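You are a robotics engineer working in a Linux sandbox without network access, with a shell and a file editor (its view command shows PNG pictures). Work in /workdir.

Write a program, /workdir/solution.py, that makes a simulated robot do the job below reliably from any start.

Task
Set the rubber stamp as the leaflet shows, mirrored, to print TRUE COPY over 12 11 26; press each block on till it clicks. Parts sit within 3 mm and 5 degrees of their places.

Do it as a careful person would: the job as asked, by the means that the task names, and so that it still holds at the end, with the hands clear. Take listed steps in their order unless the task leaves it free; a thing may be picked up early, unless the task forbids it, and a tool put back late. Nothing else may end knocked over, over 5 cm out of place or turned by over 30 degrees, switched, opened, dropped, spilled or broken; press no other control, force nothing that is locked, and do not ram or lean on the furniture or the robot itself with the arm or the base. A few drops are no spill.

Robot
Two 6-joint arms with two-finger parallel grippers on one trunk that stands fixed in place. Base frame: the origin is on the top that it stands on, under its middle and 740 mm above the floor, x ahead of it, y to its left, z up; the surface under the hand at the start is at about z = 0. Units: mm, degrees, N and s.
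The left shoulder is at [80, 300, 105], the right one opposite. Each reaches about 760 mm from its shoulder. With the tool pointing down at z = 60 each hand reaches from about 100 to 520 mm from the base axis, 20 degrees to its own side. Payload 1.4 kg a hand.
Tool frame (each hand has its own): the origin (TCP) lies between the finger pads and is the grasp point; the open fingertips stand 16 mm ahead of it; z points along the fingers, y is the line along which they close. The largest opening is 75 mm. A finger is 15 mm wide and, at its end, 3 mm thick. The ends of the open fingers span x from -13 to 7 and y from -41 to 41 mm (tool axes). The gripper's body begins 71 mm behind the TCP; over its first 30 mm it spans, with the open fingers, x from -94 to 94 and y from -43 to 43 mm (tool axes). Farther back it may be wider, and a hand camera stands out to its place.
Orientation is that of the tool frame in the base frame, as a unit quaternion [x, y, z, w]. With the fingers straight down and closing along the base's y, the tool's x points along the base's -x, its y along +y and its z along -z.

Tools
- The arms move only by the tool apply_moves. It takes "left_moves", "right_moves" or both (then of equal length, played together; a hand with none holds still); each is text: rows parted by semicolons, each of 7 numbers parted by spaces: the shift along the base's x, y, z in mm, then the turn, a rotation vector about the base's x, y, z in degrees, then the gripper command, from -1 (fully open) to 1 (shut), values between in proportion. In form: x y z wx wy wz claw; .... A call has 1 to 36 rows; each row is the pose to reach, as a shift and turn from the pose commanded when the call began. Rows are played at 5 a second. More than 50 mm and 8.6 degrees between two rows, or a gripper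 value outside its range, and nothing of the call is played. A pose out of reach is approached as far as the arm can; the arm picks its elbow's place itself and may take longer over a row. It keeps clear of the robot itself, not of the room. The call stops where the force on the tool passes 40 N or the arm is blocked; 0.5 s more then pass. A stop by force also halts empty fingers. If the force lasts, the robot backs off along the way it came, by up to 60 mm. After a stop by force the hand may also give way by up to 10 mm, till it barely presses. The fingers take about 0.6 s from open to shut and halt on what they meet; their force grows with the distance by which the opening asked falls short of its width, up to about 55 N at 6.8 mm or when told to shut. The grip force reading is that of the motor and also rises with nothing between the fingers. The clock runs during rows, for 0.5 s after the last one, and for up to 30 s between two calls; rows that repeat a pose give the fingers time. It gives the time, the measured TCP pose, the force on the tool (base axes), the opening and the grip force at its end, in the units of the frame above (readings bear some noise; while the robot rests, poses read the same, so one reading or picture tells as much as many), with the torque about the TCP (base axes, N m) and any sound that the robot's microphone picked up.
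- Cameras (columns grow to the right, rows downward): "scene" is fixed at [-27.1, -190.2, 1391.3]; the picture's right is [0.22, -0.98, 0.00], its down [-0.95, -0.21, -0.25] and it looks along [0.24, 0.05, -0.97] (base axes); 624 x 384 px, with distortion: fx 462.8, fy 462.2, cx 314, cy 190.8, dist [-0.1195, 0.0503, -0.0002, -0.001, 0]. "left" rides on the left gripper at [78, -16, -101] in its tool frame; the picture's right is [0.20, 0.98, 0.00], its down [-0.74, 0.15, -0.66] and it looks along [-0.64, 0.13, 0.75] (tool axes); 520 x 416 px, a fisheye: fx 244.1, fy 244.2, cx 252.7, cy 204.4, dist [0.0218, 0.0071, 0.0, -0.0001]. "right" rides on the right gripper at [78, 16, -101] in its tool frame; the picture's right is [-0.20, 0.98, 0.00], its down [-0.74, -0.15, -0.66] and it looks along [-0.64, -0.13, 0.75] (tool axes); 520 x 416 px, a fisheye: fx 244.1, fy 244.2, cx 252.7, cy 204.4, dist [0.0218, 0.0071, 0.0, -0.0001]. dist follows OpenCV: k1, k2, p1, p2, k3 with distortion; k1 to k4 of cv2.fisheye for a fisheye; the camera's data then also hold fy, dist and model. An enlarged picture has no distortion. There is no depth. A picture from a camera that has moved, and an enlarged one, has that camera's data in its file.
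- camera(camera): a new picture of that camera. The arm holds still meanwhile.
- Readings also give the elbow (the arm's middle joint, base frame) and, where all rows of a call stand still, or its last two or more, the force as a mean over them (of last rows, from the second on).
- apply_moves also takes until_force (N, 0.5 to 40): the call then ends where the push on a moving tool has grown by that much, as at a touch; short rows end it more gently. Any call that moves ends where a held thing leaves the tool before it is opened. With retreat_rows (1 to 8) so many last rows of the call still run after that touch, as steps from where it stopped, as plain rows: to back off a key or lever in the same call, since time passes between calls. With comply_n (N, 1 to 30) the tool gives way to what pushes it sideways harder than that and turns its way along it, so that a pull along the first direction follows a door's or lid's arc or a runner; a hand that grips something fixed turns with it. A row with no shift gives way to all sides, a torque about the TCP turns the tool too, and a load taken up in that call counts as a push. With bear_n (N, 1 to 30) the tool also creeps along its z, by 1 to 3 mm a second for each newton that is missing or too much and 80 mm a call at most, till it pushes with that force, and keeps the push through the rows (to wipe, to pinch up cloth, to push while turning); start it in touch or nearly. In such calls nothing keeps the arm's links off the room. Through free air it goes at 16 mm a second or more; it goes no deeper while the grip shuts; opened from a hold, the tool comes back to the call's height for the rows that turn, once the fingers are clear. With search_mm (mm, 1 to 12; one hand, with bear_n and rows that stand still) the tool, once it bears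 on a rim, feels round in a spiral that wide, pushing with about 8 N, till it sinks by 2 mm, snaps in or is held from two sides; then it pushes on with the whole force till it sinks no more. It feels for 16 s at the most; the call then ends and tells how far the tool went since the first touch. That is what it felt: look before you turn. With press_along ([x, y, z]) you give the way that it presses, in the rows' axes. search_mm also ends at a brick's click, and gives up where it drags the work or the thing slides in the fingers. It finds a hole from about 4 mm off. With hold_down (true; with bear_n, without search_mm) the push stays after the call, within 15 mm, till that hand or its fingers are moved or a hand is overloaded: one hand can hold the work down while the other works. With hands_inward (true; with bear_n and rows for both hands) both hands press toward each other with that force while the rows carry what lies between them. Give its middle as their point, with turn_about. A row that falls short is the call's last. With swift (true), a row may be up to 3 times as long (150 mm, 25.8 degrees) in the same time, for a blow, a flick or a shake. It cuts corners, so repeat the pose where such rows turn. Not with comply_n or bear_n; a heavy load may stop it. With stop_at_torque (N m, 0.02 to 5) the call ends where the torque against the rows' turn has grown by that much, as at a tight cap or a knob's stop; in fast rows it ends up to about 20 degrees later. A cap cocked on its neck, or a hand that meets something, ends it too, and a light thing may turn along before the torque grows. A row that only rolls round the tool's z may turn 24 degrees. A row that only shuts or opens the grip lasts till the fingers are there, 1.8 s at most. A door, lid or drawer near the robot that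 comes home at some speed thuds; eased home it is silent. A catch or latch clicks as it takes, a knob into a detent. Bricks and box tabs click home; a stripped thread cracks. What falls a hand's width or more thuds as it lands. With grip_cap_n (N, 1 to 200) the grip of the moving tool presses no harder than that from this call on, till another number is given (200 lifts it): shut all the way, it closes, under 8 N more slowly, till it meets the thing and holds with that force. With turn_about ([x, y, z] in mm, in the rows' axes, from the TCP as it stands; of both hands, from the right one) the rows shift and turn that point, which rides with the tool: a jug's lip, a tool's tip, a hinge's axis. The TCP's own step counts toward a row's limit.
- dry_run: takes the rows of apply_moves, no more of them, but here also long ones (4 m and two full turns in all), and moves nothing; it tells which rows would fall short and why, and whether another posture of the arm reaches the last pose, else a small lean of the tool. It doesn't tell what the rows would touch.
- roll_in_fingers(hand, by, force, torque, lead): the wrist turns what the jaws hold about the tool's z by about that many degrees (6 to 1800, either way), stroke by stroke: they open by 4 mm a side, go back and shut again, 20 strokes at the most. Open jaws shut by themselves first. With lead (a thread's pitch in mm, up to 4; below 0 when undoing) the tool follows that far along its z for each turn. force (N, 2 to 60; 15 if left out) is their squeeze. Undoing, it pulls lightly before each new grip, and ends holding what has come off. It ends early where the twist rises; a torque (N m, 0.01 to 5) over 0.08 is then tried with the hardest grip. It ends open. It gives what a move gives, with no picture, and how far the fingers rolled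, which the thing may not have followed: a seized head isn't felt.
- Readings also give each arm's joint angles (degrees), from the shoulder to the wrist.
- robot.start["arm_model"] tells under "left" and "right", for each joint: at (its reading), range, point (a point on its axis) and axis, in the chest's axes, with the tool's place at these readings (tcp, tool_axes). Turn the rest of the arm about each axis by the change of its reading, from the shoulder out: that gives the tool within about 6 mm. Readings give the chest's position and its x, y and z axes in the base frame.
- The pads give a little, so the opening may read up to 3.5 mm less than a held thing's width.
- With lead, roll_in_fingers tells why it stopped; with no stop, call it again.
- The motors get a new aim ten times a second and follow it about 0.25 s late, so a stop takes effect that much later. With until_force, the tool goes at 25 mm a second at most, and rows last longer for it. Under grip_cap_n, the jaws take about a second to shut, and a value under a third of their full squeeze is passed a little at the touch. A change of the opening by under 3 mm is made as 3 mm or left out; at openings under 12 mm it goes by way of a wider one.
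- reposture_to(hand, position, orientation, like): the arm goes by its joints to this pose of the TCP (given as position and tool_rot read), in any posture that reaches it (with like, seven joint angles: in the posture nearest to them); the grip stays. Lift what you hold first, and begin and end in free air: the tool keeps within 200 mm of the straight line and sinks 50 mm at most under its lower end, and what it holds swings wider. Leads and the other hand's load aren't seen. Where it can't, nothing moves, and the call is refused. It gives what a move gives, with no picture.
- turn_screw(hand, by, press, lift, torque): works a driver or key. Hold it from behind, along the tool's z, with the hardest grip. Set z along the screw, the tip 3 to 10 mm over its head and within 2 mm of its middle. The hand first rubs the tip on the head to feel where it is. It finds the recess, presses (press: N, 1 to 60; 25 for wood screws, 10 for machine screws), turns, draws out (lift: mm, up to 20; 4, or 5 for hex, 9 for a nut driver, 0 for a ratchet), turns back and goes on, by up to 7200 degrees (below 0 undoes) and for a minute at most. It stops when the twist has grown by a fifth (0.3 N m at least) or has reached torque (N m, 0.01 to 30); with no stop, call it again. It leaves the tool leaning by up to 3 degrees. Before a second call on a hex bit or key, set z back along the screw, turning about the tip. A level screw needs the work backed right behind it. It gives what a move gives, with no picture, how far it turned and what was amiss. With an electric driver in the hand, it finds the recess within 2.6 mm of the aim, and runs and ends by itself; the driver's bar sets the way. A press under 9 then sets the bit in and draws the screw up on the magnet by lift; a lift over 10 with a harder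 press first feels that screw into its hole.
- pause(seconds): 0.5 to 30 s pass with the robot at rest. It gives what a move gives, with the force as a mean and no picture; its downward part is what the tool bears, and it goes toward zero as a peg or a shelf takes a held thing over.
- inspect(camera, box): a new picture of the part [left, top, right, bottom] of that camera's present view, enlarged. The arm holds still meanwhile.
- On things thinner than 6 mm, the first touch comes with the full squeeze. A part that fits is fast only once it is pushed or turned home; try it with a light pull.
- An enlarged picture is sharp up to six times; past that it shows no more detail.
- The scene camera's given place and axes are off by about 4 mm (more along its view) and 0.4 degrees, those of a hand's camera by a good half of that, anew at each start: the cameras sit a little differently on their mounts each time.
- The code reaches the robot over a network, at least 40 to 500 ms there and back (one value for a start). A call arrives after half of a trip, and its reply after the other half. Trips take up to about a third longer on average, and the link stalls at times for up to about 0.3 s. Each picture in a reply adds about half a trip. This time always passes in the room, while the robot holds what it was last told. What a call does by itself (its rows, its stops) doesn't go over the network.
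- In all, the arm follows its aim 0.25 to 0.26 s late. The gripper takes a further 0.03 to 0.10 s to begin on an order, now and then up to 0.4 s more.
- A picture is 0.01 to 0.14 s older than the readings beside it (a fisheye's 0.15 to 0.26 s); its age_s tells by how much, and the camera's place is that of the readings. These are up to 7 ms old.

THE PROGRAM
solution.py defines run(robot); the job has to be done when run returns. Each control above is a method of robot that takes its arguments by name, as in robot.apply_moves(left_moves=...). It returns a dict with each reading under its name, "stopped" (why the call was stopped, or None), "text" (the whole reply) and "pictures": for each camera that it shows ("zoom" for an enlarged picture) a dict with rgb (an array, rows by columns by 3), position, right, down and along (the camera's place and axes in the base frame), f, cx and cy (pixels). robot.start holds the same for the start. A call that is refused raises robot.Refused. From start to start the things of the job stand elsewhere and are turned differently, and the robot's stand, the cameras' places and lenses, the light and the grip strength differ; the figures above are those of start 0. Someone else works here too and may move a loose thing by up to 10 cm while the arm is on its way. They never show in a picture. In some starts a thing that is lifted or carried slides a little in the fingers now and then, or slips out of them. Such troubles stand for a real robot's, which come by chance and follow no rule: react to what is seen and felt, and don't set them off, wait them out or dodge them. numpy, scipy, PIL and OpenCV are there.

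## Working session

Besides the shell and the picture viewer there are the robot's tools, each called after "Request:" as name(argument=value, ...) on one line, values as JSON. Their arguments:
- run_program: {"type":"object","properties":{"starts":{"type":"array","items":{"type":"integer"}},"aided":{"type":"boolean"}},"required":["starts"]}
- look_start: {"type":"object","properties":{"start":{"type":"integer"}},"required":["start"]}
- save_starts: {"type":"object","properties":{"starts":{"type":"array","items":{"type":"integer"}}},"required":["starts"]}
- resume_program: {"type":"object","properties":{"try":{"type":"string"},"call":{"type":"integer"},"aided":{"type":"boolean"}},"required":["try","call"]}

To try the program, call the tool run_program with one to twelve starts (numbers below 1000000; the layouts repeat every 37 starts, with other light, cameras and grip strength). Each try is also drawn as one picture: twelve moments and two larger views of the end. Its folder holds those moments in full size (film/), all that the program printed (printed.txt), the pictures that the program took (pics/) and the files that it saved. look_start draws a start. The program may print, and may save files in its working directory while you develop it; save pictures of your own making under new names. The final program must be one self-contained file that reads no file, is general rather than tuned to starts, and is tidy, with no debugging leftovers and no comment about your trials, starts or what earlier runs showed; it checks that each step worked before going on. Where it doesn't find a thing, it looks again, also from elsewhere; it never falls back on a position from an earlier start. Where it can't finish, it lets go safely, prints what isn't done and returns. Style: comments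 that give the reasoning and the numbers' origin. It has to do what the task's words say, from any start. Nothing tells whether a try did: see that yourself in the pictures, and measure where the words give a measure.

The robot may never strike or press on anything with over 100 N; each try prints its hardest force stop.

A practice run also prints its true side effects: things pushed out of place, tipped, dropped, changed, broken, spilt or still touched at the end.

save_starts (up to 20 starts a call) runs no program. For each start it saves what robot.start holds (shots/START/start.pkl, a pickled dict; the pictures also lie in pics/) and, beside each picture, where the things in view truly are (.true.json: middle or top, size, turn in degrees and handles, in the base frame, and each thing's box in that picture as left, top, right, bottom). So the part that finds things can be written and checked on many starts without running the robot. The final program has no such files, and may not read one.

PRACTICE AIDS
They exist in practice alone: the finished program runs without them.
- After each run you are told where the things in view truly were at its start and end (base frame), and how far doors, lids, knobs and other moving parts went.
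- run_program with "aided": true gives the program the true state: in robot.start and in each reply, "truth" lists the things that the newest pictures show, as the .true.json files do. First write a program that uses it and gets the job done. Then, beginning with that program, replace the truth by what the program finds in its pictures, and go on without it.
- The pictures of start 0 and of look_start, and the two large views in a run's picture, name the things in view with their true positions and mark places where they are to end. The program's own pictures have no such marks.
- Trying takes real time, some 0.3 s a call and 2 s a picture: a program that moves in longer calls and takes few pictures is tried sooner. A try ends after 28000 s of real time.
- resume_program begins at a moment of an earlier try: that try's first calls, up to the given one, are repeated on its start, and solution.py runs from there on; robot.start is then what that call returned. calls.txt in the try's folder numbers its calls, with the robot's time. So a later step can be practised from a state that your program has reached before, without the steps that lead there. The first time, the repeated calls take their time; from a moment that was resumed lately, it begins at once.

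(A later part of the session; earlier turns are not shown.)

```bash
cd /workdir/dev; cat p3_find.py p4_room.py
```

```text
# ------------------------------------------------------------------------------------------------
# Finding things in pictures
# ------------------------------------------------------------------------------------------------

def best_level_pose(score, middle, spans, steps):
    """Grid search over x, y and yaw, narrowed twice; gives the pose and its score."""
    middle, spans, steps = (np.array(a, float) for a in (middle, spans, steps))
    for _ in range(3):
        trials = middle + grid(*[np.arange(-span, span + 1e-6, step) for span, step in zip(spans, steps)])
        scores = np.concatenate([score(flat(*part.T)) for part in np.array_split(trials, len(trials) // 5000 + 1)])
        middle, spans, steps = trials[scores.argmax()], steps, steps / 3
    return flat(*middle), scores.max()


def find_mount(views):
    """The mount's rough pose (either way round): a dark plate in a frame of orange wood."""
    plate = grid(np.linspace(-70, 70, 8), [-30, -8, 8, 30], [PLATE_Z])
    wood = np.concatenate([grid([-93, 93], [-42, -14, 14, 42], [8]), grid([-60, 0, 60], [-45, 45], [8]),
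                           grid([-82, 82], [-25, 25], [30, 75]), grid([-62, 62], [-40, 40], [30, 65])])
    maps = []
    for view in views:
        orange = ramp(-view.greenness, 0.15, 0.3) * ramp(view.warmth, 0.3, 0.5)
        dark = ramp(-view.light / view.table_light, -1.0, -0.7) * (1 - orange) * ~view.table
        maps.append(np.dstack([dark, orange, np.ones_like(dark)]) * ~view.covered[..., None])

    def score(poses):
        result = 1.0
        for channel, points in enumerate((plate, wood)):
            total = sum(v.sample(m, v.pixels(place(poses, points))).mean(1) for v, m in zip(views, maps))
            result = result * total[:, channel] / (total[:, 2] + 0.3)
        return result
    foot, best = best_level_pose(score, (380, 0, -90), (300, 360, 90), (12, 12, 12))
    return shifted(foot, PLATE_Z * UP), best


def find_leaflet(views, middle, spans):
    """The leaflet's pose: where the pictures best correlate with its paper, drawings and foot."""
    spots = grid(np.r_[-203, -170, -130, -90, -40, 0, 40, 90, 130, 170, 203],
                 np.r_[8, 20, 55, 75, 115, 148, 178, 200, 232, 268], [0])
    shade = np.ones(len(spots))
    for left, right, bottom, top, lightness in DRAWINGS:
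        shade[(spots[:, 0] > left) & (spots[:, 0] < right) & (spots[:, 1] > bottom) & (spots[:, 1] < top)] = lightness
    table = np.concatenate([grid(np.linspace(-200, 200, 11), [-104], [0]), grid([-220, 220], [-100, -90], [0])])
    points = np.concatenate([place(SHEET, spots), table])
    shade = np.r_[shade, np.full(len(table), 0.4)]
    maps = [np.dstack([np.log(cv2.GaussianBlur(v.light, (0, 0), 1.2)), ~v.covered]).astype(np.float32) for v in views]

    def score(poses):
        total, count = 0.0, 0.3 * len(points)
        for view, image in zip(views, maps):
            values = view.sample(image, view.pixels(place(poses, points)))
            seen = values[..., 1] > 0.99
            n = seen.sum(1)
            a, b = ((x - (x * seen).sum(1, keepdims=True) / np.maximum(n, 1)[:, None]) * seen
                    for x in (values[..., 0], np.log(shade)))
            total = total + n * (a * b).sum(1) / np.sqrt(((a * a).sum(1) + 0.02 * n + 1) * ((b * b).sum(1) + 1))
            count = count + n
        return total / count
    return best_level_pose(score, middle, spans, (12, 12, 4))


def search_studs(view, mount):
    """The empty mount's pose (either way round) from the bright spots on its plate; None if they do not match."""
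    scale, top = view.scale(mount[:3, 3]), 2 * STUD[2]
    light = np.log(view.light)
    contrast = cv2.GaussianBlur(light, (0, 0), 2.2 * scale) - cv2.GaussianBlur(light, (0, 0), 5 * scale)
    peaks = (contrast == cv2.dilate(contrast, np.ones((int(7 * scale) | 1,) * 2))) & (contrast > 0.08) & ~view.covered
    peaks &= cv2.blur(view.table.astype(np.float32), (int(14 * scale),) * 2) < 0.2
    pixels = np.argwhere(peaks)[np.argsort(-contrast[peaks]), ::-1].astype(float)
    spots = place(inv(mount), view.on_level(pixels, mount[2, 3] + top)) @ [1, 1j, 0]
    pixels, spots = pixels[np.abs(spots) < 150][:40], spots[np.abs(spots) < 150][:40]
    studs = STUDS @ [1, 1j, 0]
    # Any two spots may be any two studs that lie far apart. As complex numbers, the ratio is scale and turn.
    i, j, k, m = grid(range(len(spots)), range(len(spots)), range(14), range(14)).astype(int).T
    ratio = (spots[i] - spots[j]) / (studs[k] - studs[m] + 1e-9)
    keep = (k < m) & (np.abs(studs[k] - studs[m]) > 70) & (np.abs(ratio * np.sign(ratio.real) - 1) < 0.35)
    if len(spots) < 8 or not keep.any():
        return None
    laid = spots[i[keep], None] + ratio[keep, None] * (studs - studs[k[keep], None])
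    gaps = np.abs(laid[..., None] - spots)
    best, lens = (np.inf, None), np.array([[view.f, 0, view.centre[0]], [0, view.f, view.centre[1]], [0, 0, 1]])
    for trial in np.argsort(np.minimum(gaps.min(2), 6).sum(1))[:30]:
        gap, turned = gaps[trial], ratio[keep][trial].real < 0
        T = inv(view.camera) @ mount @ pose(spin(2, 180 * turned))
        for reach in (6, 4, 2.5):
            near = gap.min(1) < reach
            if near.sum() < 8:
                break
            _, turn, shift = cv2.solvePnP(STUDS[near] + top * UP, pixels[gap.argmin(1)[near]], lens, None,
                                          cv2.Rodrigues(T[:3, :3].copy())[0], T[:3, 3:].copy(), True)
            T = pose(cv2.Rodrigues(turn)[0], shift[:, 0])
            gap = norm(view.pixels(place(view.camera @ T, STUDS + top * UP))[:, None] - pixels) / scale
        else:
            best = min(best, (np.minimum(gap.min(1), 2.5).sum(), view.camera @ T), key=lambda found: found[0])
    return best[1]


def block_boxes(T):
    """A block's body and its glyph, as boxes."""
    return [(T, BLOCK), (T @ pose(p=(0, 0, BLOCK[2])), np.array([5.8, 7.4, RELIEF]))]


def seat(index):
    """The pose, in the mount's frame, of a block that is home on its stud."""
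    return pose(p=STUDS[index] + [0, 0, BLOCK[2]])


def fit_mount(view, mount, filled, sigma, span=0.0, boxes=()):
    """The mount's exact pose, from its free studs and from the blocks that sit on it."""
    eye = place(inv(mount), view.eye)
    boxes = [(inv(mount) @ T, half + 1.5) for T, half in boxes]
    edges = []
    for index, stud in enumerate(STUDS):
        if index in filled:
            edges.append(box_edges(BLOCK, BLOCK_ROUNDING, eye, seat(index)[:3, 3]))
            boxes += block_boxes(seat(index))
        else:
            edges.append(box_edges(STUD, STUD_ROUNDING, eye, stud + [0, 0, STUD[2]], shiny=True))
    edges = np.concatenate(edges)
    edges = edges[~hidden(eye, edges[:, 0], boxes)]
    return fit_edges(view, mount, lambda T: edges, sigma, span)


def fit_block(view, expected, sigma, span=0.0, boxes=()):
    """A block's exact pose. The glyph and the given boxes may hide some of its edges."""
    def edges_at(T):
        edges = box_edges(BLOCK, BLOCK_ROUNDING, place(inv(T), view.eye))
        return edges[~hidden(view.eye, place(T, edges[:, 0]), block_boxes(T)[1:] + list(boxes))]
    return fit_edges(view, expected, edges_at, sigma, span)


def on_face(T, slide, turn, lift, tilt):
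    """Sigmas for fit_block of a block that can slide and turn on a face, the one nearest to level in T."""
    normal = np.arange(3) == np.abs(T[2, :3]).argmax()
    return np.r_[np.where(normal, lift, slide), np.where(normal, turn, tilt)]


def block_mask(view):
    """Pixels that may belong to a block: cream or red, so neither table, wood nor anything dark."""
    cream = (view.greenness > -0.22) & (view.warmth > -0.12) & (view.light > 0.6 * view.table_light)
    red = cv2.dilate(view.red.astype(np.uint8), np.ones((5, 5))) > 0     # with its blurred rim
    return (cream | red) & ~view.table & ~view.covered


def find_blobs(view, mask, level=0.0):
    """Patches of a block's size that hold a bright face: their places and their pixels."""
    count, labels, stats, middles = cv2.connectedComponentsWithStats(mask.astype(np.uint8), connectivity=4)
    blobs = []
    for k in range(1, count):
        point = view.on_level(middles[k], level + 8)
        ray = point - view.eye
        # A block shows 270 to 480 mm2, by the side it is seen from; the picture's rim stretches it.
        area = stats[k, cv2.CC_STAT_AREA] / view.scale(point) ** 2 * (unit(ray) @ view.camera[:3, 2])
        if 130 < area < 1000 and stats[k, 2:4].max() < 60 * view.scale(point) and ray[2] < -0.25 * norm(ray):
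            pixels = labels == k
            if np.percentile(view.light[pixels], 85) > 1.3 * view.table_light:
                blobs.append((point, pixels))
    return blobs


def face_doubt(view, T, boxes=()):
    """How badly the picture contradicts which way a block faces: glyph red, socket hollow, other faces plain."""
    scale, eye = view.scale(T[:3, 3]), place(inv(T), view.eye)
    red = view.red & view.outline(place(T, CORNERS * (BLOCK + 2.5)))
    glyph = view.outline(place(block_boxes(T)[1][0], CORNERS * block_boxes(T)[1][1]), 0.5 * scale)
    if eye[2] < BLOCK[2]:
        glyph &= ~view.outline(place(T, CORNERS * (BLOCK - 0.6)))
    doubt = min((red & ~glyph).sum() / scale ** 2 / 6, 1.0)
    across = grid([1], np.linspace(-1, 1, 12), np.linspace(-1, 1, 12))
    for axis in range(3):
        sense = np.sign(eye[axis])
        points = place(T, np.roll(across * [sense, 0.75, 0.75], axis, 1) * BLOCK)
        shown = view.shows(points) & ~hidden(view.eye, points, boxes)
        weight = ramp((abs(eye[axis]) - BLOCK[axis]) / norm(eye), 0.1, 0.25) * (shown.mean() > 0.6)
        if weight and axis == 2 and sense > 0:
            doubt += weight * (1 - ramp(view.sample(view.red, view.pixels(points[shown])).mean(), 0.03, 0.15))
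        elif weight:
            # Shading changes evenly over a plain face; what is left over comes from a socket or a glyph.
            light = np.log(view.sample(view.light, view.pixels(points[shown])))
            terms = np.c_[across, across[:, 1:] ** 2][shown]
            rough = np.std(light - terms @ np.linalg.lstsq(terms, light, rcond=None)[0])
            doubt += 0.7 * weight * abs(ramp(rough, 0.035, 0.075) - (axis == 2))    # plain 0.02, socket 0.12
    return doubt


def resting_block(view, pixels, level=0.0):
    """The pose of the block that a patch shows, on whichever face it rests; None if that is not plain."""
    rows, columns = np.nonzero(pixels)
    spots = np.stack([columns, rows], 1)
    middle = view.on_level(spots.mean(0), level + 8)
    cream = spots[view.greenness[rows, columns] > -0.22]
    if len(cream) < 30:
        return None
    # First the yaw of a like cube, from the outline's reach in 24 directions.
    ways = np.array(arc(0, 0, 1, 1, 0, 166) + arc(0, 0, 1, 1, 180, 346))
    cubes = flat(middle[0], middle[1], np.arange(0.0, 90, 3), level + 8.3)
    miss = (cream @ ways.T).max(0) - (view.pixels(place(cubes, CORNERS * 8.3)) @ ways.T).max(1)
    slide = miss @ np.linalg.pinv(ways).T
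    cost = np.abs(miss - slide @ ways.T).mean(1)
    peaks = [k for k in np.argsort(cost) if cost[k] <= min(cost[k - 1], cost[(k + 1) % len(cost)])][:2]
    ranked = []
    for k, quarter, (axis, rest) in itertools.product(peaks, (0, 90), (
            (0, spin(1, -90)), (1, spin(0, 90)), (2, np.eye(3)))):
        centre = view.on_level(view.pixels(cubes[k, :3, 3]) + slide[k], level + BLOCK[axis])
        for flip in (np.eye(3), spin(1 if axis == 1 else 0, 180)):
            R = cubes[k, :3, :3] @ spin(2, quarter) @ rest @ flip
            fit = fit_block(view, pose(R, centre + RELIEF * max(-R[2, 2], 0) * UP), on_face(R, 5, 8, 2, 1), 3.0)
            ranked.append((fit.support + fit.length / 150 - 0.5 * face_doubt(view, fit.T), fit))
    score, fit = max(ranked, key=lambda entry: entry[0])
    rival = max(other for other, each in ranked if each.T[:3, 2] @ fit.T[:3, 2] < 0.5)
    note('   resting', round(score, 2), round(rival, 2), round(fit.support, 2), round(fit.length), round(face_doubt(view, fit.T), 2)) #dev
    return fit if fit.support > 0.6 and score > max(rival + 0.12, 0.9) else None


def read_glyph(view, T):
    """The glyph on a block that faces the camera, and its pose the right way round; or None."""
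    eye = place(inv(T), view.eye)
    if unit(eye)[2] < 0.45:
        return None
    fine, half = 5, 11                  # cells to the mm, and half the side of the patch compared
    across = np.arange(-half * fine, half * fine) / fine
    spots = grid(across, across, [BLOCK[2] + RELIEF])[:, [1, 0, 2]]
    seen = view.sample(ramp(-view.greenness, 0.3, 0.7), view.pixels(place(T, spots))).reshape(len(across), -1)
    seen = cv2.GaussianBlur(seen, (0, 0), 1.5)
    scores = {}
    for (name, strokes), sense in itertools.product(GLYPHS.items(), (1, -1)):
        drawn = np.zeros(seen.shape, np.uint8)
        for depth in np.linspace(0, RELIEF, 5):     # the raised glyph shows its flanks too
            lines = [((np.array(s) * [-sense, sense] + eye[:2] / eye[2] * depth + half) * fine * 16).astype(np.int32)
                     for s in strokes]
            cv2.polylines(drawn, lines, False, 1, int(STROKE * fine), shift=4)
        drawn = cv2.GaussianBlur(drawn.astype(np.float32), (0, 0), 1.5)[fine:-fine, fine:-fine]
        scores[name, sense] = cv2.matchTemplate(seen, drawn, cv2.TM_CCOEFF_NORMED).max()
    ranked = sorted(scores, key=scores.get, reverse=True)
    (name, sense), rival = ranked[0], next(key for key in ranked[1:] if ranked[0][0] + key[0] != 'OO')
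    note('glyph', name, sense, round(scores[name, sense], 3), rival, round(scores[rival], 3)) #dev
    if scores[name, sense] < 0.8 or scores[name, sense] - scores[rival] < 0.02:
        return None
    return name, T if sense == 1 or name == 'O' else T @ pose(spin(2, 180))


def find_fingertip(view, tip, root):
    """The pixel of a dark finger's far end, looked for near the point tip; root lies on the finger."""
    scale, at = view.scale(tip), view.pixels(tip)
    way = unit(at - view.pixels(root))
    across = np.arange(-9, 9, 0.1) * scale
    patch = at + grid(across, across).reshape(len(across), -1, 2) @ np.array([way, way[::-1] * [1, -1]])
    if not view.inside(patch).all():
        return None
    colour = np.dstack([np.log(view.sample(view.light, patch)), 2 * view.sample(view.greenness, patch)])
    first = colour[:15].reshape(-1, 2)
    finger = np.median(first[np.argsort(first.sum(1))[:len(first) // 8]], 0)
    unlike = np.maximum(colour - finger, 0).sum(2)
    behind = np.median(unlike[-30:])
    _, labels = cv2.connectedComponents((unlike < 0.5 * min(behind, 1.2)).astype(np.uint8))
    row = labels[5][labels[5] > 0]
    if behind < 0.4 or not len(row):
        return None
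    rows, columns = np.nonzero(labels == np.bincount(row).argmax())
    end = rows > rows.max() - 15        # the last 1.5 mm
    if rows.max() > len(across) - 10 or not 100 < end.sum() < 700:
        return None
    return patch[rows[end], columns[end]].mean(0)


# ------------------------------------------------------------------------------------------------
# The robot's shape, as balls (x, y, z, radius), and what it may bump into
# ------------------------------------------------------------------------------------------------

TIP = np.array([-1.0, 0.0, 16.0])       # the middle of the fingers' ends, in the tool's frame
# A finger is a wedge-shaped plate; x, z and half its thickness there, measured in pictures.
FINGER = np.array([(3.5, 14.5, 1.5), (-1, 14.5, 1.5), (-5.5, 14.5, 1.5), (4.5, 8, 2.5), (-3, 8, 2.5),
                   (-10.5, 7, 2.5), (3.5, 0, 3.5), (-6, 0, 3.5), (-15.5, -1.5, 3.5), (0.5, -15, 6.5),
                   (-12, -15, 6.5), (-25, -18, 6.5), (-3, -31, 10), (-21, -32, 10), (-39, -36, 10),
                   (-5, -50, 12), (-32, -52, 12), (-58, -52, 12), (-82, -59, 12)])
# The fingers' rail, the gripper's motor, and the camera on its stalk (right hand).
PALM = np.array([(x, y, -70, 11) for x in (-84, -44, -2) for y in (-33, 0, 33)]
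                + [(-44, 0, -100, 32), (-44, 0, -130, 32), (15, 5, -110, 22), (52, 10, -112, 18), (88, 16, -106, 20)])
# Along the chain from shoulder (0) to the wrist's motor (4): place and radius.
LIMBS = np.array([(0, 48), (0.25, 38), (0.5, 38), (0.75, 38), (1, 48), (1.25, 45), (1.5, 36), (1.75, 34),
                  (2, 38), (2.5, 36), (3, 35), (4, 35)])
# The scene camera's mast, with its foot and its head.
MAST = np.array([(2, 0, z, 52) for z in (8, 40)] + [(8 - 170 * t, 0, 60 + 487 * t, 28) for t in np.linspace(0, 1, 16)]
                + [(-115, y, 665, 70) for y in (-45, 0, 45)])
# The column under each arm, and the thin plate that it stands on (pose, half sizes).
COLUMNS = np.array([(60, y, z, 37) for y in (-300, 300) for z in (8, 35, 62)])
FEET = [(flat(60, y, 0), np.array([36.0, 100.0, 3.0])) for y in (-300, 300)]
WALL = 190.0        # it stands at least this far behind the leaflet's middle


def finger_balls(width):
    x, z, r = FINGER.T
    return np.concatenate([np.stack([x, sense * (width / 2 + r), z, r], 1) for sense in (1, -1)])


def hand_balls(side, width):
    return np.concatenate([finger_balls(width), PALM * [1, SIDES[side], 1, 1]])


def box_distance(points, T, half):
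    d = np.abs((points - T[:3, 3]) @ T[:3, :3]) - half
    return norm(np.maximum(d, 0)) + np.minimum(d.max(-1), 0)


def ball_distance(points, centres, radii):
    square = (points ** 2).sum(-1)[..., None] - 2 * points @ centres.T + (centres ** 2).sum(-1)
    return (np.sqrt(np.maximum(square, 0)) - radii).min(-1)


class Block:
    """What is known of a loose block. Till it has been seen from near, only its place counts."""

    def __init__(self, point):
        self.T = flat(point[0], point[1], 0, point[2])
        self.known = False      # its turn has been measured
        self.glyph = None
        self.failures = 0

    @property
    def at(self):
        return self.T[:3, 3]

    @property
    def upright(self):
        return self.known and self.T[2, 2] > 0.95


class Room:
    """Where things are, and how far a shape stays from them."""

    def __init__(self):
        self.mount = self.leaflet = None
        self.blocks = []
        self.filled = set()     # the places that have their block

    def stand_boxes(self):
        """The board, and the cradle with the mount in it."""
        if self.mount is None:
            return []
        foot = shifted(self.mount, -PLATE_Z * UP)
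        return [(foot, BOARD), (foot, np.r_[CRADLE, PLATE_Z])]

    def type_boxes(self):
        """The free studs and the blocks that are set."""
        return [(self.mount @ seat(k), BLOCK + RELIEF * UP) if k in self.filled
                else (self.mount @ pose(p=STUDS[k]), STUD * [1, 1, 2]) for k in range(len(PLACES))]

    def leaflet_distance(self, points):
        x, y, z = np.moveaxis(place(inv(self.leaflet), points), -1, 0)
        front = (z - 1.963 * (y + 96)) * 0.454      # the sheet rises at 63 degrees
        return np.minimum(np.maximum.reduce([np.abs(x) - 210, front, z - 265, -96 - y]), WALL - y)

    def distance(self, points, without=None, reach=40.0):
        """From each point to the nearest thing, less a margin for the doubt about that thing's place.

        Small things farther off than reach are left out, to save time.
        """
        shape, points = points.shape[:-1], points.reshape(-1, 3)
        fixed = np.concatenate([MAST, COLUMNS])
        d = np.minimum(points[:, 2] - 1, ball_distance(points, fixed[:, :3], fixed[:, 3]) - 5)
        if self.leaflet is not None:
            d = np.minimum(d, self.leaflet_distance(points) - 15)
        boxes = [(*box, 3) for box in self.stand_boxes()] + [(*box, 0) for box in FEET]
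        boxes += [(b.T, BLOCK + 1, 2) if b.known else (b.T, np.array([14, 14, 10.0]), 4)
                  for b in self.blocks if b is not without]
        if self.mount is not None:
            boxes += [(*box, 1) for box in self.type_boxes()]
        for T, half, margin in boxes:
            near = np.nonzero(((points - T[:3, 3]) ** 2).sum(1) < (norm(half) + margin + reach) ** 2)[0]
            d[near] = np.minimum(d[near], box_distance(points[near], T, half) - margin)
        return d.reshape(shape)


def draw_balls(view, centres, radii, grow):
    """Mask of a row of balls, each joined to the next."""
    rims = centres[:, None] + (radii[:, None, None] + grow) * unit(grid(*[[-1, 0, 1]] * 3))
    return np.any([view.outline(rims[k:k + 2].reshape(-1, 3)) for k in range(max(len(rims) - 1, 1))], 0)


def draw_hand(view, side, T, width, grow):
    """Mask of a hand. Its own camera sees only the fingers and their rail."""
    balls = hand_balls(side, width)
    rims = place(T, balls[:, :3])[:, None] + (balls[:, 3, None, None] + grow) * unit(grid(*[[-1, 0, 1]] * 3))
    n = len(FINGER)
    # A finger's outline is hollow, so it is drawn in stretches between its rows of three balls.
    parts = [rims[first + k:first + k + 7 - (k < 12)] for first in (0, n) for k in range(0, 13, 3)]
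    parts.append(rims[2 * n:] if norm(view.eye - T[:3, 3]) > 160 else rims[2 * n:2 * n + 9])
    return np.any([view.outline(part.reshape(-1, 3)) for part in parts], 0)
```

```bash
cd /workdir/dev; cat p6_plan.py wrap.py dbg.py show.py dv.py replay.py n.sh sum.sh pics.py ed.py; ls /workdir /workdir/runs | tail -40
```

```text
# ------------------------------------------------------------------------------------------------
# Choosing grips, places to put a block down, and places to look from
# ------------------------------------------------------------------------------------------------

HEADINGS = np.arange(0.0, 360, 15)
# Near the table the camera allows a lean of 49 degrees and the fingers' rail one of -36.
TIP_LEANS = (43, 38, 33, -32, -28, -23)
# A block stands up by itself from any tilt below atan(7.3 / 9) = 39 degrees.
LET_GO_TILTS = (16, 22, 28)
CHANCE = np.random.default_rng(0)


def block_width(T):
    """How far apart the fingers are when they touch a block that has this pose in the tool's frame."""
    return 2 * np.abs(T[1, :3]) @ (BLOCK + RELIEF / 2 * UP)


def squared(T):
    """A block's pose in the tool's frame once the fingers have turned it square and pushed it to their middle."""
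    k = np.abs(T[1, :3]).argmax()
    axis = np.cross(T[:3, k] * np.sign(T[1, k]), [0, 1, 0])
    R = rot(unit(axis) * math.degrees(math.asin(norm(axis)))) @ T[:3, :3]
    return pose(R, (T[0, 3], -RELIEF / 2 * R[1, 2], T[2, 3]))


class Grip:
    """A way to hold a block: the arm, the tool's pose in the block's frame, and the block's width."""

    def __init__(self, arm, T, heading=0.0, lean=0.0):
        self.arm, self.T, self.heading, self.lean = arm, T, heading, lean
        self.room = 0.0
        self.width = block_width(inv(T))

    def joint_room(self, blocks, lift=HOVER):
        tools = blocks @ self.T
        return np.minimum(*(self.arm.joint_room(self.arm.inverse(shifted(tools, h * UP))) for h in (0, lift)))

    def clearance(self, blocks, without, heights=(0, HOVER / 2, HOVER)):
        tools = np.reshape(blocks @ self.T, (-1, 4, 4))
        q = np.concatenate([self.arm.inverse(shifted(tools, h * UP)) for h in heights])
        return self.arm.clearance(np.nan_to_num(q), without).reshape(len(heights), -1).min(0)


def table_grips(arms, T, leans, skews=(0,), heights=(4,)):
    """Grips on a resting block across either pair of its upright faces.

    skews: degrees by which they are out of square; closing, the fingers then turn the block.
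    heights: of the fingers' lowest corner over what the block rests on.
    """
    up = np.abs(T[2, :3]).argmax()
    across = T[:3, (up + 1) % 3]
    grips = []
    for skew, height, lean, arm, quarter in itertools.product(skews, heights, leans, arms, range(4)):
        heading = math.degrees(math.atan2(across[1], across[0])) + 90 * quarter + skew
        sine = math.sin(math.radians(lean))
        tip = T[:3, 3] + spin(2, heading) @ [-3 * sine, 0, height + 6 * abs(sine) - BLOCK[up]]
        grips.append(Grip(arm, inv(T) @ hand(tip, heading, lean), heading, lean))
    return grips


def tipping_grips(arms, T, leans=TIP_LEANS):
    """The face that the hand leans toward ends on top: the glyph's, unless the block stands on that."""
    return [g for g in table_grips(arms, T, leans) if T[2, 2] < -0.7 or g.T[2, 2] < -0.2]


def has_neighbour(index):
    """Whether the block that is set just before this one stands next to it (on its +x side)."""
    return norm(STUDS[index] - STUDS[index - 1]) < 20


def finger_reach(T):
    """How far the fingers reach toward the neighbour below the block's top, for a tool pose in the block's frame."""
    # The wedge's end is 12 mm wide; its edges open by 10 degrees on the camera's side and by 37 on the other.
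    back = np.arange(0, 25, 0.5)[:, None]
    rim = place(T, np.concatenate([TIP + [6, 0, 0] + back * [0.176, 0, -1], TIP - [6, 0, 0] - back * [0.754, 0, 1]]))
    return rim[rim[:, 2] < BLOCK[2], 0].max(initial=0)


def setting_grips(arms, mount, index):
    """Grips on an upright block, across the row, with which an arm can set it in this place."""
    depth = 7.0                                 # of the fingers' ends below the body's top
    grips = []
    for lean, arm, heading in itertools.product((0, 10, 20, -10, 30, -20, 38, 45, -30), arms, (0, 180)):
        # The neighbour begins at 8.7; 2 mm are left for the grip's error.
        T = hand((BLOCK[2] - depth) * UP, heading, lean)
        aside = max(finger_reach(T) - 6.5, 0) if has_neighbour(index) else 0
        grip = Grip(arm, shifted(T, [-aside, 0, 0]), heading, lean)
        goal = mount @ seat(index)
        if aside < 5.5 and grip.joint_room(goal, 40) > 4 and grip.clearance(goal, None, (25, 40))[0] > 0:
            grips.append(grip)
    return grips


def usable(grips, block, margin=0):
    """Those of the grips that can be taken on the block where it is; each notes its clearance."""
    grips = [grip for grip in grips if grip.joint_room(block.T) > 4]
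    for grip in grips:
        grip.room = grip.clearance(block.T, block)[0]
    return [grip for grip in grips if grip.room > margin]


def on_table(R):
    """The pose, over the origin, of a block that is turned so and just touches the table."""
    return pose(R, (0, 0, np.abs(R[2]) @ BLOCK + RELIEF * max(-R[2, 2], 0)))


def carry_choices(arms, block):
    """Ways to carry a block, the better groups first.

    Each is a grip, the change of its lean on the way, the block's whole turn till it rests, and a cost.
    """
    def distinct(grips, cost):
        chosen = []
        for grip in sorted(grips, key=cost):
            if not any(g.arm is grip.arm and abs((g.heading - grip.heading + 180) % 360 - 180) < 40 for g in chosen):
                chosen.append(grip)
        return [(grip, cost(grip) + 0.03 * max(3 - grip.room, 0)) for grip in chosen]

    if not block.upright:
        grips = distinct(usable(tipping_grips(arms, block.T), block),
                         lambda g: (max(TIP_LEANS) - g.lean if g.lean > 0 else g.lean - min(TIP_LEANS)) / 200)
        yield [(grip, np.sign(grip.lean) * (tilt - 90), np.sign(grip.lean) * -90, cost + (tilt / 45) ** 4)
               for grip, cost in grips for tilt in LET_GO_TILTS]
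    # It stands already, or cannot be stood up from here: carry it level to where more can be done.
    grips = usable(table_grips(arms, block.T, (0, 12, -12, 24, -24, 36, 44)), block)
    yield [(grip, 0, 0, cost) for grip, cost in distinct(grips, lambda g: abs(g.lean) / 300 + 0.1 * abs(g.T[2, 1]))]
    # Hemmed in: take it askew or higher up, and spend some of the margins.
    grips = usable(table_grips(arms, block.T, (0, 12, -12, 24, -24, 36, -32), (0, 15, -15, 30, -30, 42), (4, 8)), block, -3)
    yield [(grip, 0, 0, cost) for grip, cost in distinct(grips, lambda g: (g.width - 4 * min(g.room, 3)) / 30)]


def plan_carry(arms, block, spots, final_grips):
    """A grip, a pose to let the block go in, and the pose it will then rest in; None if there is none.

    The carry brings the block nearer to one of the final grips. Costs count in carries still needed.
    """
    room = arms[0].room
    points = np.c_[spots, np.zeros(len(spots))]
    others = np.array([b.at[:2] for b in room.blocks if b is not block] + [(1e4, 0)])
    gaps = np.minimum(norm(spots[:, None] - others).min(1), 10 + box_distance(points, *room.stand_boxes()[0]))
    pockets = ball_distance(points, np.array([arms[0].root, arms[1].root, MAST[0, :3]]) * [1, 1, 0], 0)
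    spot_costs = norm(spots - block.at[:2]) / 2500 + 0.01 * np.maximum(60 - gaps, 0) + np.maximum(200 - pockets, 0) / 200
    spot, yaw = grid(np.nonzero((gaps > 34) & (room.distance(points + 50 * UP, block) > 20))[0], HEADINGS).T
    spot = spot.astype(int)
    for choices in carry_choices(arms, block):
        plans = []
        for *choice, cost in choices:
            # After a failure, chance gives other ways their turn.
            choice.append(cost + 0.3 * min(block.failures, 3) * CHANCE.random())
            plans += rate_puts(block, choice, flat(*spots[spot].T, yaw), spot_costs[spot], final_grips,
                               min((plan[0] for plan in plans), default=9))
        for cost, grip, put, rest in sorted(plans, key=lambda plan: plan[0])[:8]:
            over_block, over_put = (grip.arm.inverse(shifted(T @ grip.T, HOVER * UP)) for T in (block.T, put))
            if grip.arm.route(REST, over_block, False) and grip.arm.route(over_block, over_put, True):
                note('   put', round(cost, 2), grip.arm.side, 'lean', grip.lean, 'room', round(grip.room, 1), 'to', put[:3, 3], 'up', put[2, :3]) #dev
                return grip, put, rest
    return None


def rate_puts(block, choice, places, place_costs, final_grips, to_beat):
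    """The best few places for one way of carrying, as cost, grip, pose to let go in and pose at rest."""
    grip, turn, whole, cost = choice
    if not -33 <= grip.lean + turn <= 44 or cost > to_beat:
        return []
    axis = spin(2, grip.heading)[:, 1]
    puts, rests = (on_table(rot(axis * angle) @ block.T[:3, :3]) for angle in (turn, whole))
    upright = rests[2, 2] > 0.9
    sequels = final_grips if upright else tipping_grips([grip.arm, grip.arm.other], rests, (38, -28))
    joints = grip.joint_room(places @ puts)
    keep = joints > 6
    if not keep.any():
        return []
    puts, rests = places[keep] @ puts, places[keep] @ rests
    # The block lands some degrees off, so the next grip needs room in its joints too.
    ahead = np.array([np.minimum(g.joint_room(rests), 20) - upright * abs(g.lean) / 8 for g in sequels])
    nearest = np.min([norm(rests[:, :2, 3] - g.arm.root[:2]) for g in sequels], 0)
    follows = ahead.max(0) > 6
    costs = (cost + place_costs[keep] + 0.01 * np.maximum(15 - joints[keep], 0) + (not upright)
             + np.where(follows, 0.02 * (20 - ahead.max(0)), 1 + nearest / 500))
    # Clearances take longest to work out, so they are tried on the cheapest places first.
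    plans, order = [], np.argsort(costs)[:800]
    for part in np.array_split(order, len(order) // 40 + 1):
        if costs[part[0]] > min([to_beat] + [plan[0] for plan in plans]):
            break
        clear = grip.clearance(puts[part], block, (0, HOVER))
        total = costs[part] + 0.03 * np.maximum(6 - clear, 0) + 9 * (clear < 2)
        for k, sequel in enumerate(sequels):
            these = (ahead[:, part].argmax(0) == k) & follows[part]
            if these.any():
                total[these] += sequel.clearance(rests[part[these]], block, (0, HOVER)) < 2
        plans += [(total[k], grip, puts[part[k]], rests[part[k]]) for k in np.argsort(total)[:2] if total[k] < 9]
    return plans


def viewpoints(arm, point, distances, margin):
    """Joint angles from which the camera has a free and steep view of a point, with their costs."""
    heading, lean, distance = grid(HEADINGS, (0, -12, 12, -24, 24), distances).T
    tools = hand(point, heading, lean)
    tools = shifted(tools, -distance[:, None] * tools[:, :3, 2])
    q = arm.inverse(tools)
    eyes = place(tools, arm.eye[:3, 3])
    steep = unit(eyes - point)[:, 2]
    keep = np.nonzero((arm.joint_room(q) > 5) & (steep > 0.7))[0]
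    if not len(keep):
        return q[keep], steep[keep]
    sight = point + unit(eyes[keep] - point)[:, None] * np.linspace(24, 150, 10)[:, None]
    open_view = np.min([box_distance(sight, *box) for box in arm.room.stand_boxes()], (0, 2))
    clear = arm.clearance(q[keep]) > margin
    costs = distance[keep] / 100 + np.abs(steep[keep] - 0.89) * 4 + 0.2 * np.maximum(14 - open_view, 0)
    return q[keep][clear], costs[clear]


# ---- development only
import pickle, time, traceback
np.set_printoptions(precision=2, suppress=True, linewidth=220)
_LOG = []
_NOTES = []; _SETS = []
def note(*a):
    _NOTES.append(' '.join(str(x) for x in ('[%d]' % len(_LOG), *a)))
    if _ECHO: print(_NOTES[-1])
_ECHO = False
class Recorder:
    def __init__(s, robot):
        s.robot = robot; s.start = robot.start; s.Refused = robot.Refused
    def __getattr__(s, name):
        def call(**kw):
            r = getattr(s.robot, name)(**kw)
            light = dict(r)
            if r.get('pictures'):
                light['pictures'] = {k: dict(p, rgb=cv2.imencode('.png', np.ascontiguousarray(p['rgb']))[1].tobytes()) for k, p in r['pictures'].items()}
            _LOG.append((name, kw, light))
            if r.get('heard'): note('   HEARD', r['heard'])
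            return r
        return call
_run = run
def run(robot):
    global _ECHO
    _ECHO = type(robot).__name__ == 'Replay'
    t = time.time()
    try: _run(Recorder(robot))
    except Exception: note(traceback.format_exc()); print(traceback.format_exc()[-600:])
    finally:
        if type(robot).__name__ != 'Replay': pickle.dump((robot.start, _LOG), open('log.pkl', 'wb')); pickle.dump(_SETS, open('sets.pkl', 'wb')); open('notes.txt', 'w').write('\n'.join(_NOTES) + '\n')
        print('calls', len(_LOG), 'real s', round(time.time() - t), 'cpu', round(time.process_time()))
"""dbg.py RUN..: replays run's own solution.py; saves the block fits (confirm, measure_load, set_block) to /tmp/cap_RUN.pkl"""
import pickle,glob,sys,numpy as np,cv2
sys.path.insert(0,'/workdir/dev')
from replay import Replay,Done
def capture(run,stop=10**9):
    g={'__name__':'x'}; exec(compile(open(glob.glob(f'/workdir/runs/{run}/solution.py')[0]).read(),'sol','exec'),g)
    g['note']=lambda *a:None; out=[]; R=Replay(run+'/../'+run,stop)
    fb=g['fit_block']; rb=g['resting_block']; fm=g['fit_mount']
    def base(view,f):
        L=f.f_locals; arm=L['arm']; room=L['self'].room
        return dict(k=R.k,kind=f.f_code.co_name,view=dict(camera=view.camera,covered=view.covered,in_eye=view.in_eye),pic=R.log[R.k-1][2]['pictures']['zoom'],
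                    tool=arm.T,width=arm.width,side=arm.side,mount=room.mount,filled=set(room.filled),index=L.get('index'))
    def fit_block(view,T,sigma,span=0.0,boxes=(),**kw):
        fit=fb(view,T,sigma,span,boxes,**kw); f=sys._getframe(1)
        if 'arm' in f.f_locals: out.append(dict(base(view,f),T0=T,T=fit.T,sigma=sigma,span=span,boxes=list(boxes),support=fit.support,length=fit.length))
        return fit
    def fit_mount(view,T,filled,sigma,span=0.0,boxes=()):
        fit=fm(view,T,filled,sigma,span,boxes)
        out.append(dict(base(view,sys._getframe(1)),T0=T,T=fit.T,sigma=sigma,span=span,boxes=list(boxes),support=fit.support,length=fit.length)); return fit
    def resting(view,pixels,*a):
        f=rb(view,pixels,*a); out.append(dict(base(view,sys._getframe(1)),pixels=pixels,T=f and f.T)); return f
    g['fit_block']=fit_block; g['resting_block']=resting; g['fit_mount']=fit_mount
    try: g['_run'](R)
    except Done: pass
    print(run,'replayed',R.k,'of',len(R.log))
    for c in out: c['view']['covered']=np.packbits(c['view']['covered'],axis=1)
    return out
if __name__=='__main__':
    for run in sys.argv[1:]: pickle.dump(capture(run),open(f'/tmp/cap_{run}.pkl','wb'))
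# show.py RUN k k k : crops with expected (blue) and fitted (yellow) block
import sys
exec(open('/workdir/dev/dv.py').read())
C=pickle.load(open(f'/tmp/cap_{sys.argv[1]}.pkl','rb')); ims=[]
for c in C:
    if str(c['k']) in sys.argv[2:] and c['kind']!='see_mount':
        v=mkview(c); im=(255*(v.raw/255)**0.7).astype(np.uint8); rim(im,v)
        if 'T0' in c: wire(im,v,c['T0'],(0,255,255))
        if c['T'] is not None: wire(im,v,c['T'],(255,255,0))
        at=c['T0'][:3,3] if 'T0' in c else v.on_level(np.argwhere(c['pixels']).mean(0)[::-1],8)
        ims.append(label(crop(im,v,at,24,380),f"{c['k']} {c['kind']} {c.get('support',0):.2f}"))
sheet(ims,cols=min(4,len(ims)),size=380)
import pickle,glob,json,time,sys,os
for _f in sorted(glob.glob('/workdir/dev/p[0-9]*.py')): exec(compile(open(_f).read(),_f,'exec'))
np.set_printoptions(precision=2,suppress=True,linewidth=200)
def sheet(ims,path='/tmp/m.png',cols=6,size=300):
    ims=[cv2.resize(np.clip(i,0,255).astype(np.uint8),(size,int(size*i.shape[0]/i.shape[1])),interpolation=cv2.INTER_AREA) for i in ims]
    h=max(i.shape[0] for i in ims);ims=[np.vstack([i,np.zeros((h-i.shape[0],size,3),np.uint8)]) for i in ims]
    while len(ims)%cols: ims.append(ims[0]*0)
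    cv2.imwrite(path,np.vstack([np.hstack(ims[k:k+cols]) for k in range(0,len(ims),cols)])[...,::-1])
def dots(im,uv,col=(255,0,255),r=1):
    for u in uv:
        if abs(u).max()<5000: cv2.circle(im,(int(round(u[0]*16)),int(round(u[1]*16))),int(r*16),col,-1,cv2.LINE_AA,4)
    return im
def note(*a): print(*a)
def mkview(c):
    p=dict(c['pic']); p['rgb']=cv2.imdecode(np.frombuffer(p['rgb'],np.uint8),1); v=View(p,c['view']['camera']); v.covered=np.unpackbits(c['view']['covered'],axis=1)[:,:p['rgb'].shape[1]]>0; v.raw=p['rgb']; return v
def wire(im,v,T,col,half=None):
    half=BLOCK if half is None else half
    P=v.pixels(place(T,CORNERS*half))
    for i in range(8):
        for j in range(i):
            if np.abs(CORNERS[i]-CORNERS[j]).sum()==2: cv2.line(im,tuple(int(x) for x in P[i]*16),tuple(int(x) for x in P[j]*16),col,1,cv2.LINE_AA,4)
def crop(im,v,at,mm=20,size=300):
    c=v.pixels(at); h=mm*v.scale(at); M=np.array([[size/2/h,0,size/2-c[0]*size/2/h],[0,size/2/h,size/2-c[1]*size/2/h]]); return cv2.warpAffine(im,M,(size,size),flags=cv2.INTER_AREA)
def label(im,t): cv2.putText(im,t,(3,14),0,0.5,(255,255,0),1,cv2.LINE_AA); return im
def rim(im,v):
    e=v.covered.astype(np.uint8); im[cv2.dilate(e,np.ones((3,3)))>e]=(0,120,255)
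"""python3 replay.py RUN [file]: runs solution.py against the recorded replies. Also importable: load(run)."""
import pickle,sys,glob,numpy as np,cv2
class Done(BaseException): pass
class Replay:
    replay=True
    class Refused(Exception): pass
    def __init__(s,run,stop=10**9):
        s.start,s.log=pickle.load(open(f'/workdir/runs/{run}/log.pkl','rb')); s.k=0; s.stop=stop
    def __getattr__(s,name):
        def call(**kw):
            if s.k>=min(len(s.log),s.stop): raise Done()
            n,k,r=s.log[s.k]; s.k+=1
            if n!=name or set(k)!=set(kw): print('REPLAY DIVERGES at',s.k,n,name); raise Done()
            return unpack(r)
        return call
def unpack(r):
    r=dict(r)
    if r.get('pictures'): r['pictures']={c:dict(p,rgb=cv2.imdecode(np.frombuffer(p['rgb'],np.uint8),1)) for c,p in r['pictures'].items()}
    return r
if __name__=='__main__':
    exec(compile(open('/workdir/solution.py').read(),'solution.py','exec'))
    try: run(Replay(sys.argv[1],int(sys.argv[2]) if len(sys.argv)>2 else 10**9))
    except Done: pass
#!/bin/bash
# n.sh RUN from to [all]
awk -F'[][]' -v a=$2 -v b=$3 '$2>=a && $2<=b' /workdir/runs/$1/notes.txt | if [ -n "$4" ]; then grep -v " learn "; else grep -v " play \| miss \| learn "; fi | sed 's/np.float64//g; s/  */ /g; s/the commanded pose is now the measured one//' | cut -c1-230
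#!/bin/bash
# sum.sh RUNNO
for d in /workdir/runs/$1_start*; do echo "== $(basename $d)"; grep "SET" $d/notes.txt | awk '{printf "%s%s %s%s/%s p%s f%s; ",$1,$4,substr($5,1,1),$6/180,$7,$9,$11}'; echo; grep "TROUBLE\|LOST" $d/notes.txt | sed 's/the commanded pose.*//; s/(the readings.*//; s/TROUBLE //' | awk -F'] ' '{k=substr($2,1,100); if(!(k in n)) o[++m]=k; n[k]++; if(n[k]<7) c[k]=c[k] " " substr($1,2)} END{for(i=1;i<=m;i++) print "  " n[o[i]] "x " o[i] " @" c[o[i]]}'; done
# pics.py RUN call call ... -> /tmp/m.png
import sys,pickle,cv2,numpy as np
exec(open('/workdir/dev/dv.py').read())
s,L=pickle.load(open(f'/workdir/runs/{sys.argv[1]}/log.pkl','rb'))
ims=[]
for k in map(int,sys.argv[2:]):
    while not L[k-1][2].get('pictures'): k-=1
    p=list(L[k-1][2]['pictures'].values())[0]
    ims.append(label(cv2.resize(cv2.imdecode(np.frombuffer(p['rgb'],np.uint8),1),(500,500),interpolation=cv2.INTER_AREA),str(k)))
sheet(ims,cols=min(len(ims),3),size=500)
def sub(f,a,b,n=1):
    s=open(f).read(); assert s.count(a)>=1,(f,a); assert n!=1 or s.count(a)==1,(f,a,s.count(a)); open(f,'w').write(s.replace(a,b))
def between(f,a,b,new):
    s=open(f).read(); i=s.index(a); j=s.index(b,i) if b else len(s); open(f,'w').write(s[:i]+new+s[j:])
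008_start14
008_start18
008_start21
008_start3
008_start5
008_start8
009_start0
010_start0
011_start0
011_start22
011_start3
011_start9
012_start0
012_start22
012_start3
012_start9
013_start0
013_start3
014_start0
015_start0
015_start1
015_start22
015_start3
015_start5
015_start9
016_start0
016_start37
017_start0
017_start37
018_start0
018_start21
018_start3
018_start5
019_start0
020_start1
020_start21
020_start22
020_start3
020_start5
020_start9
```

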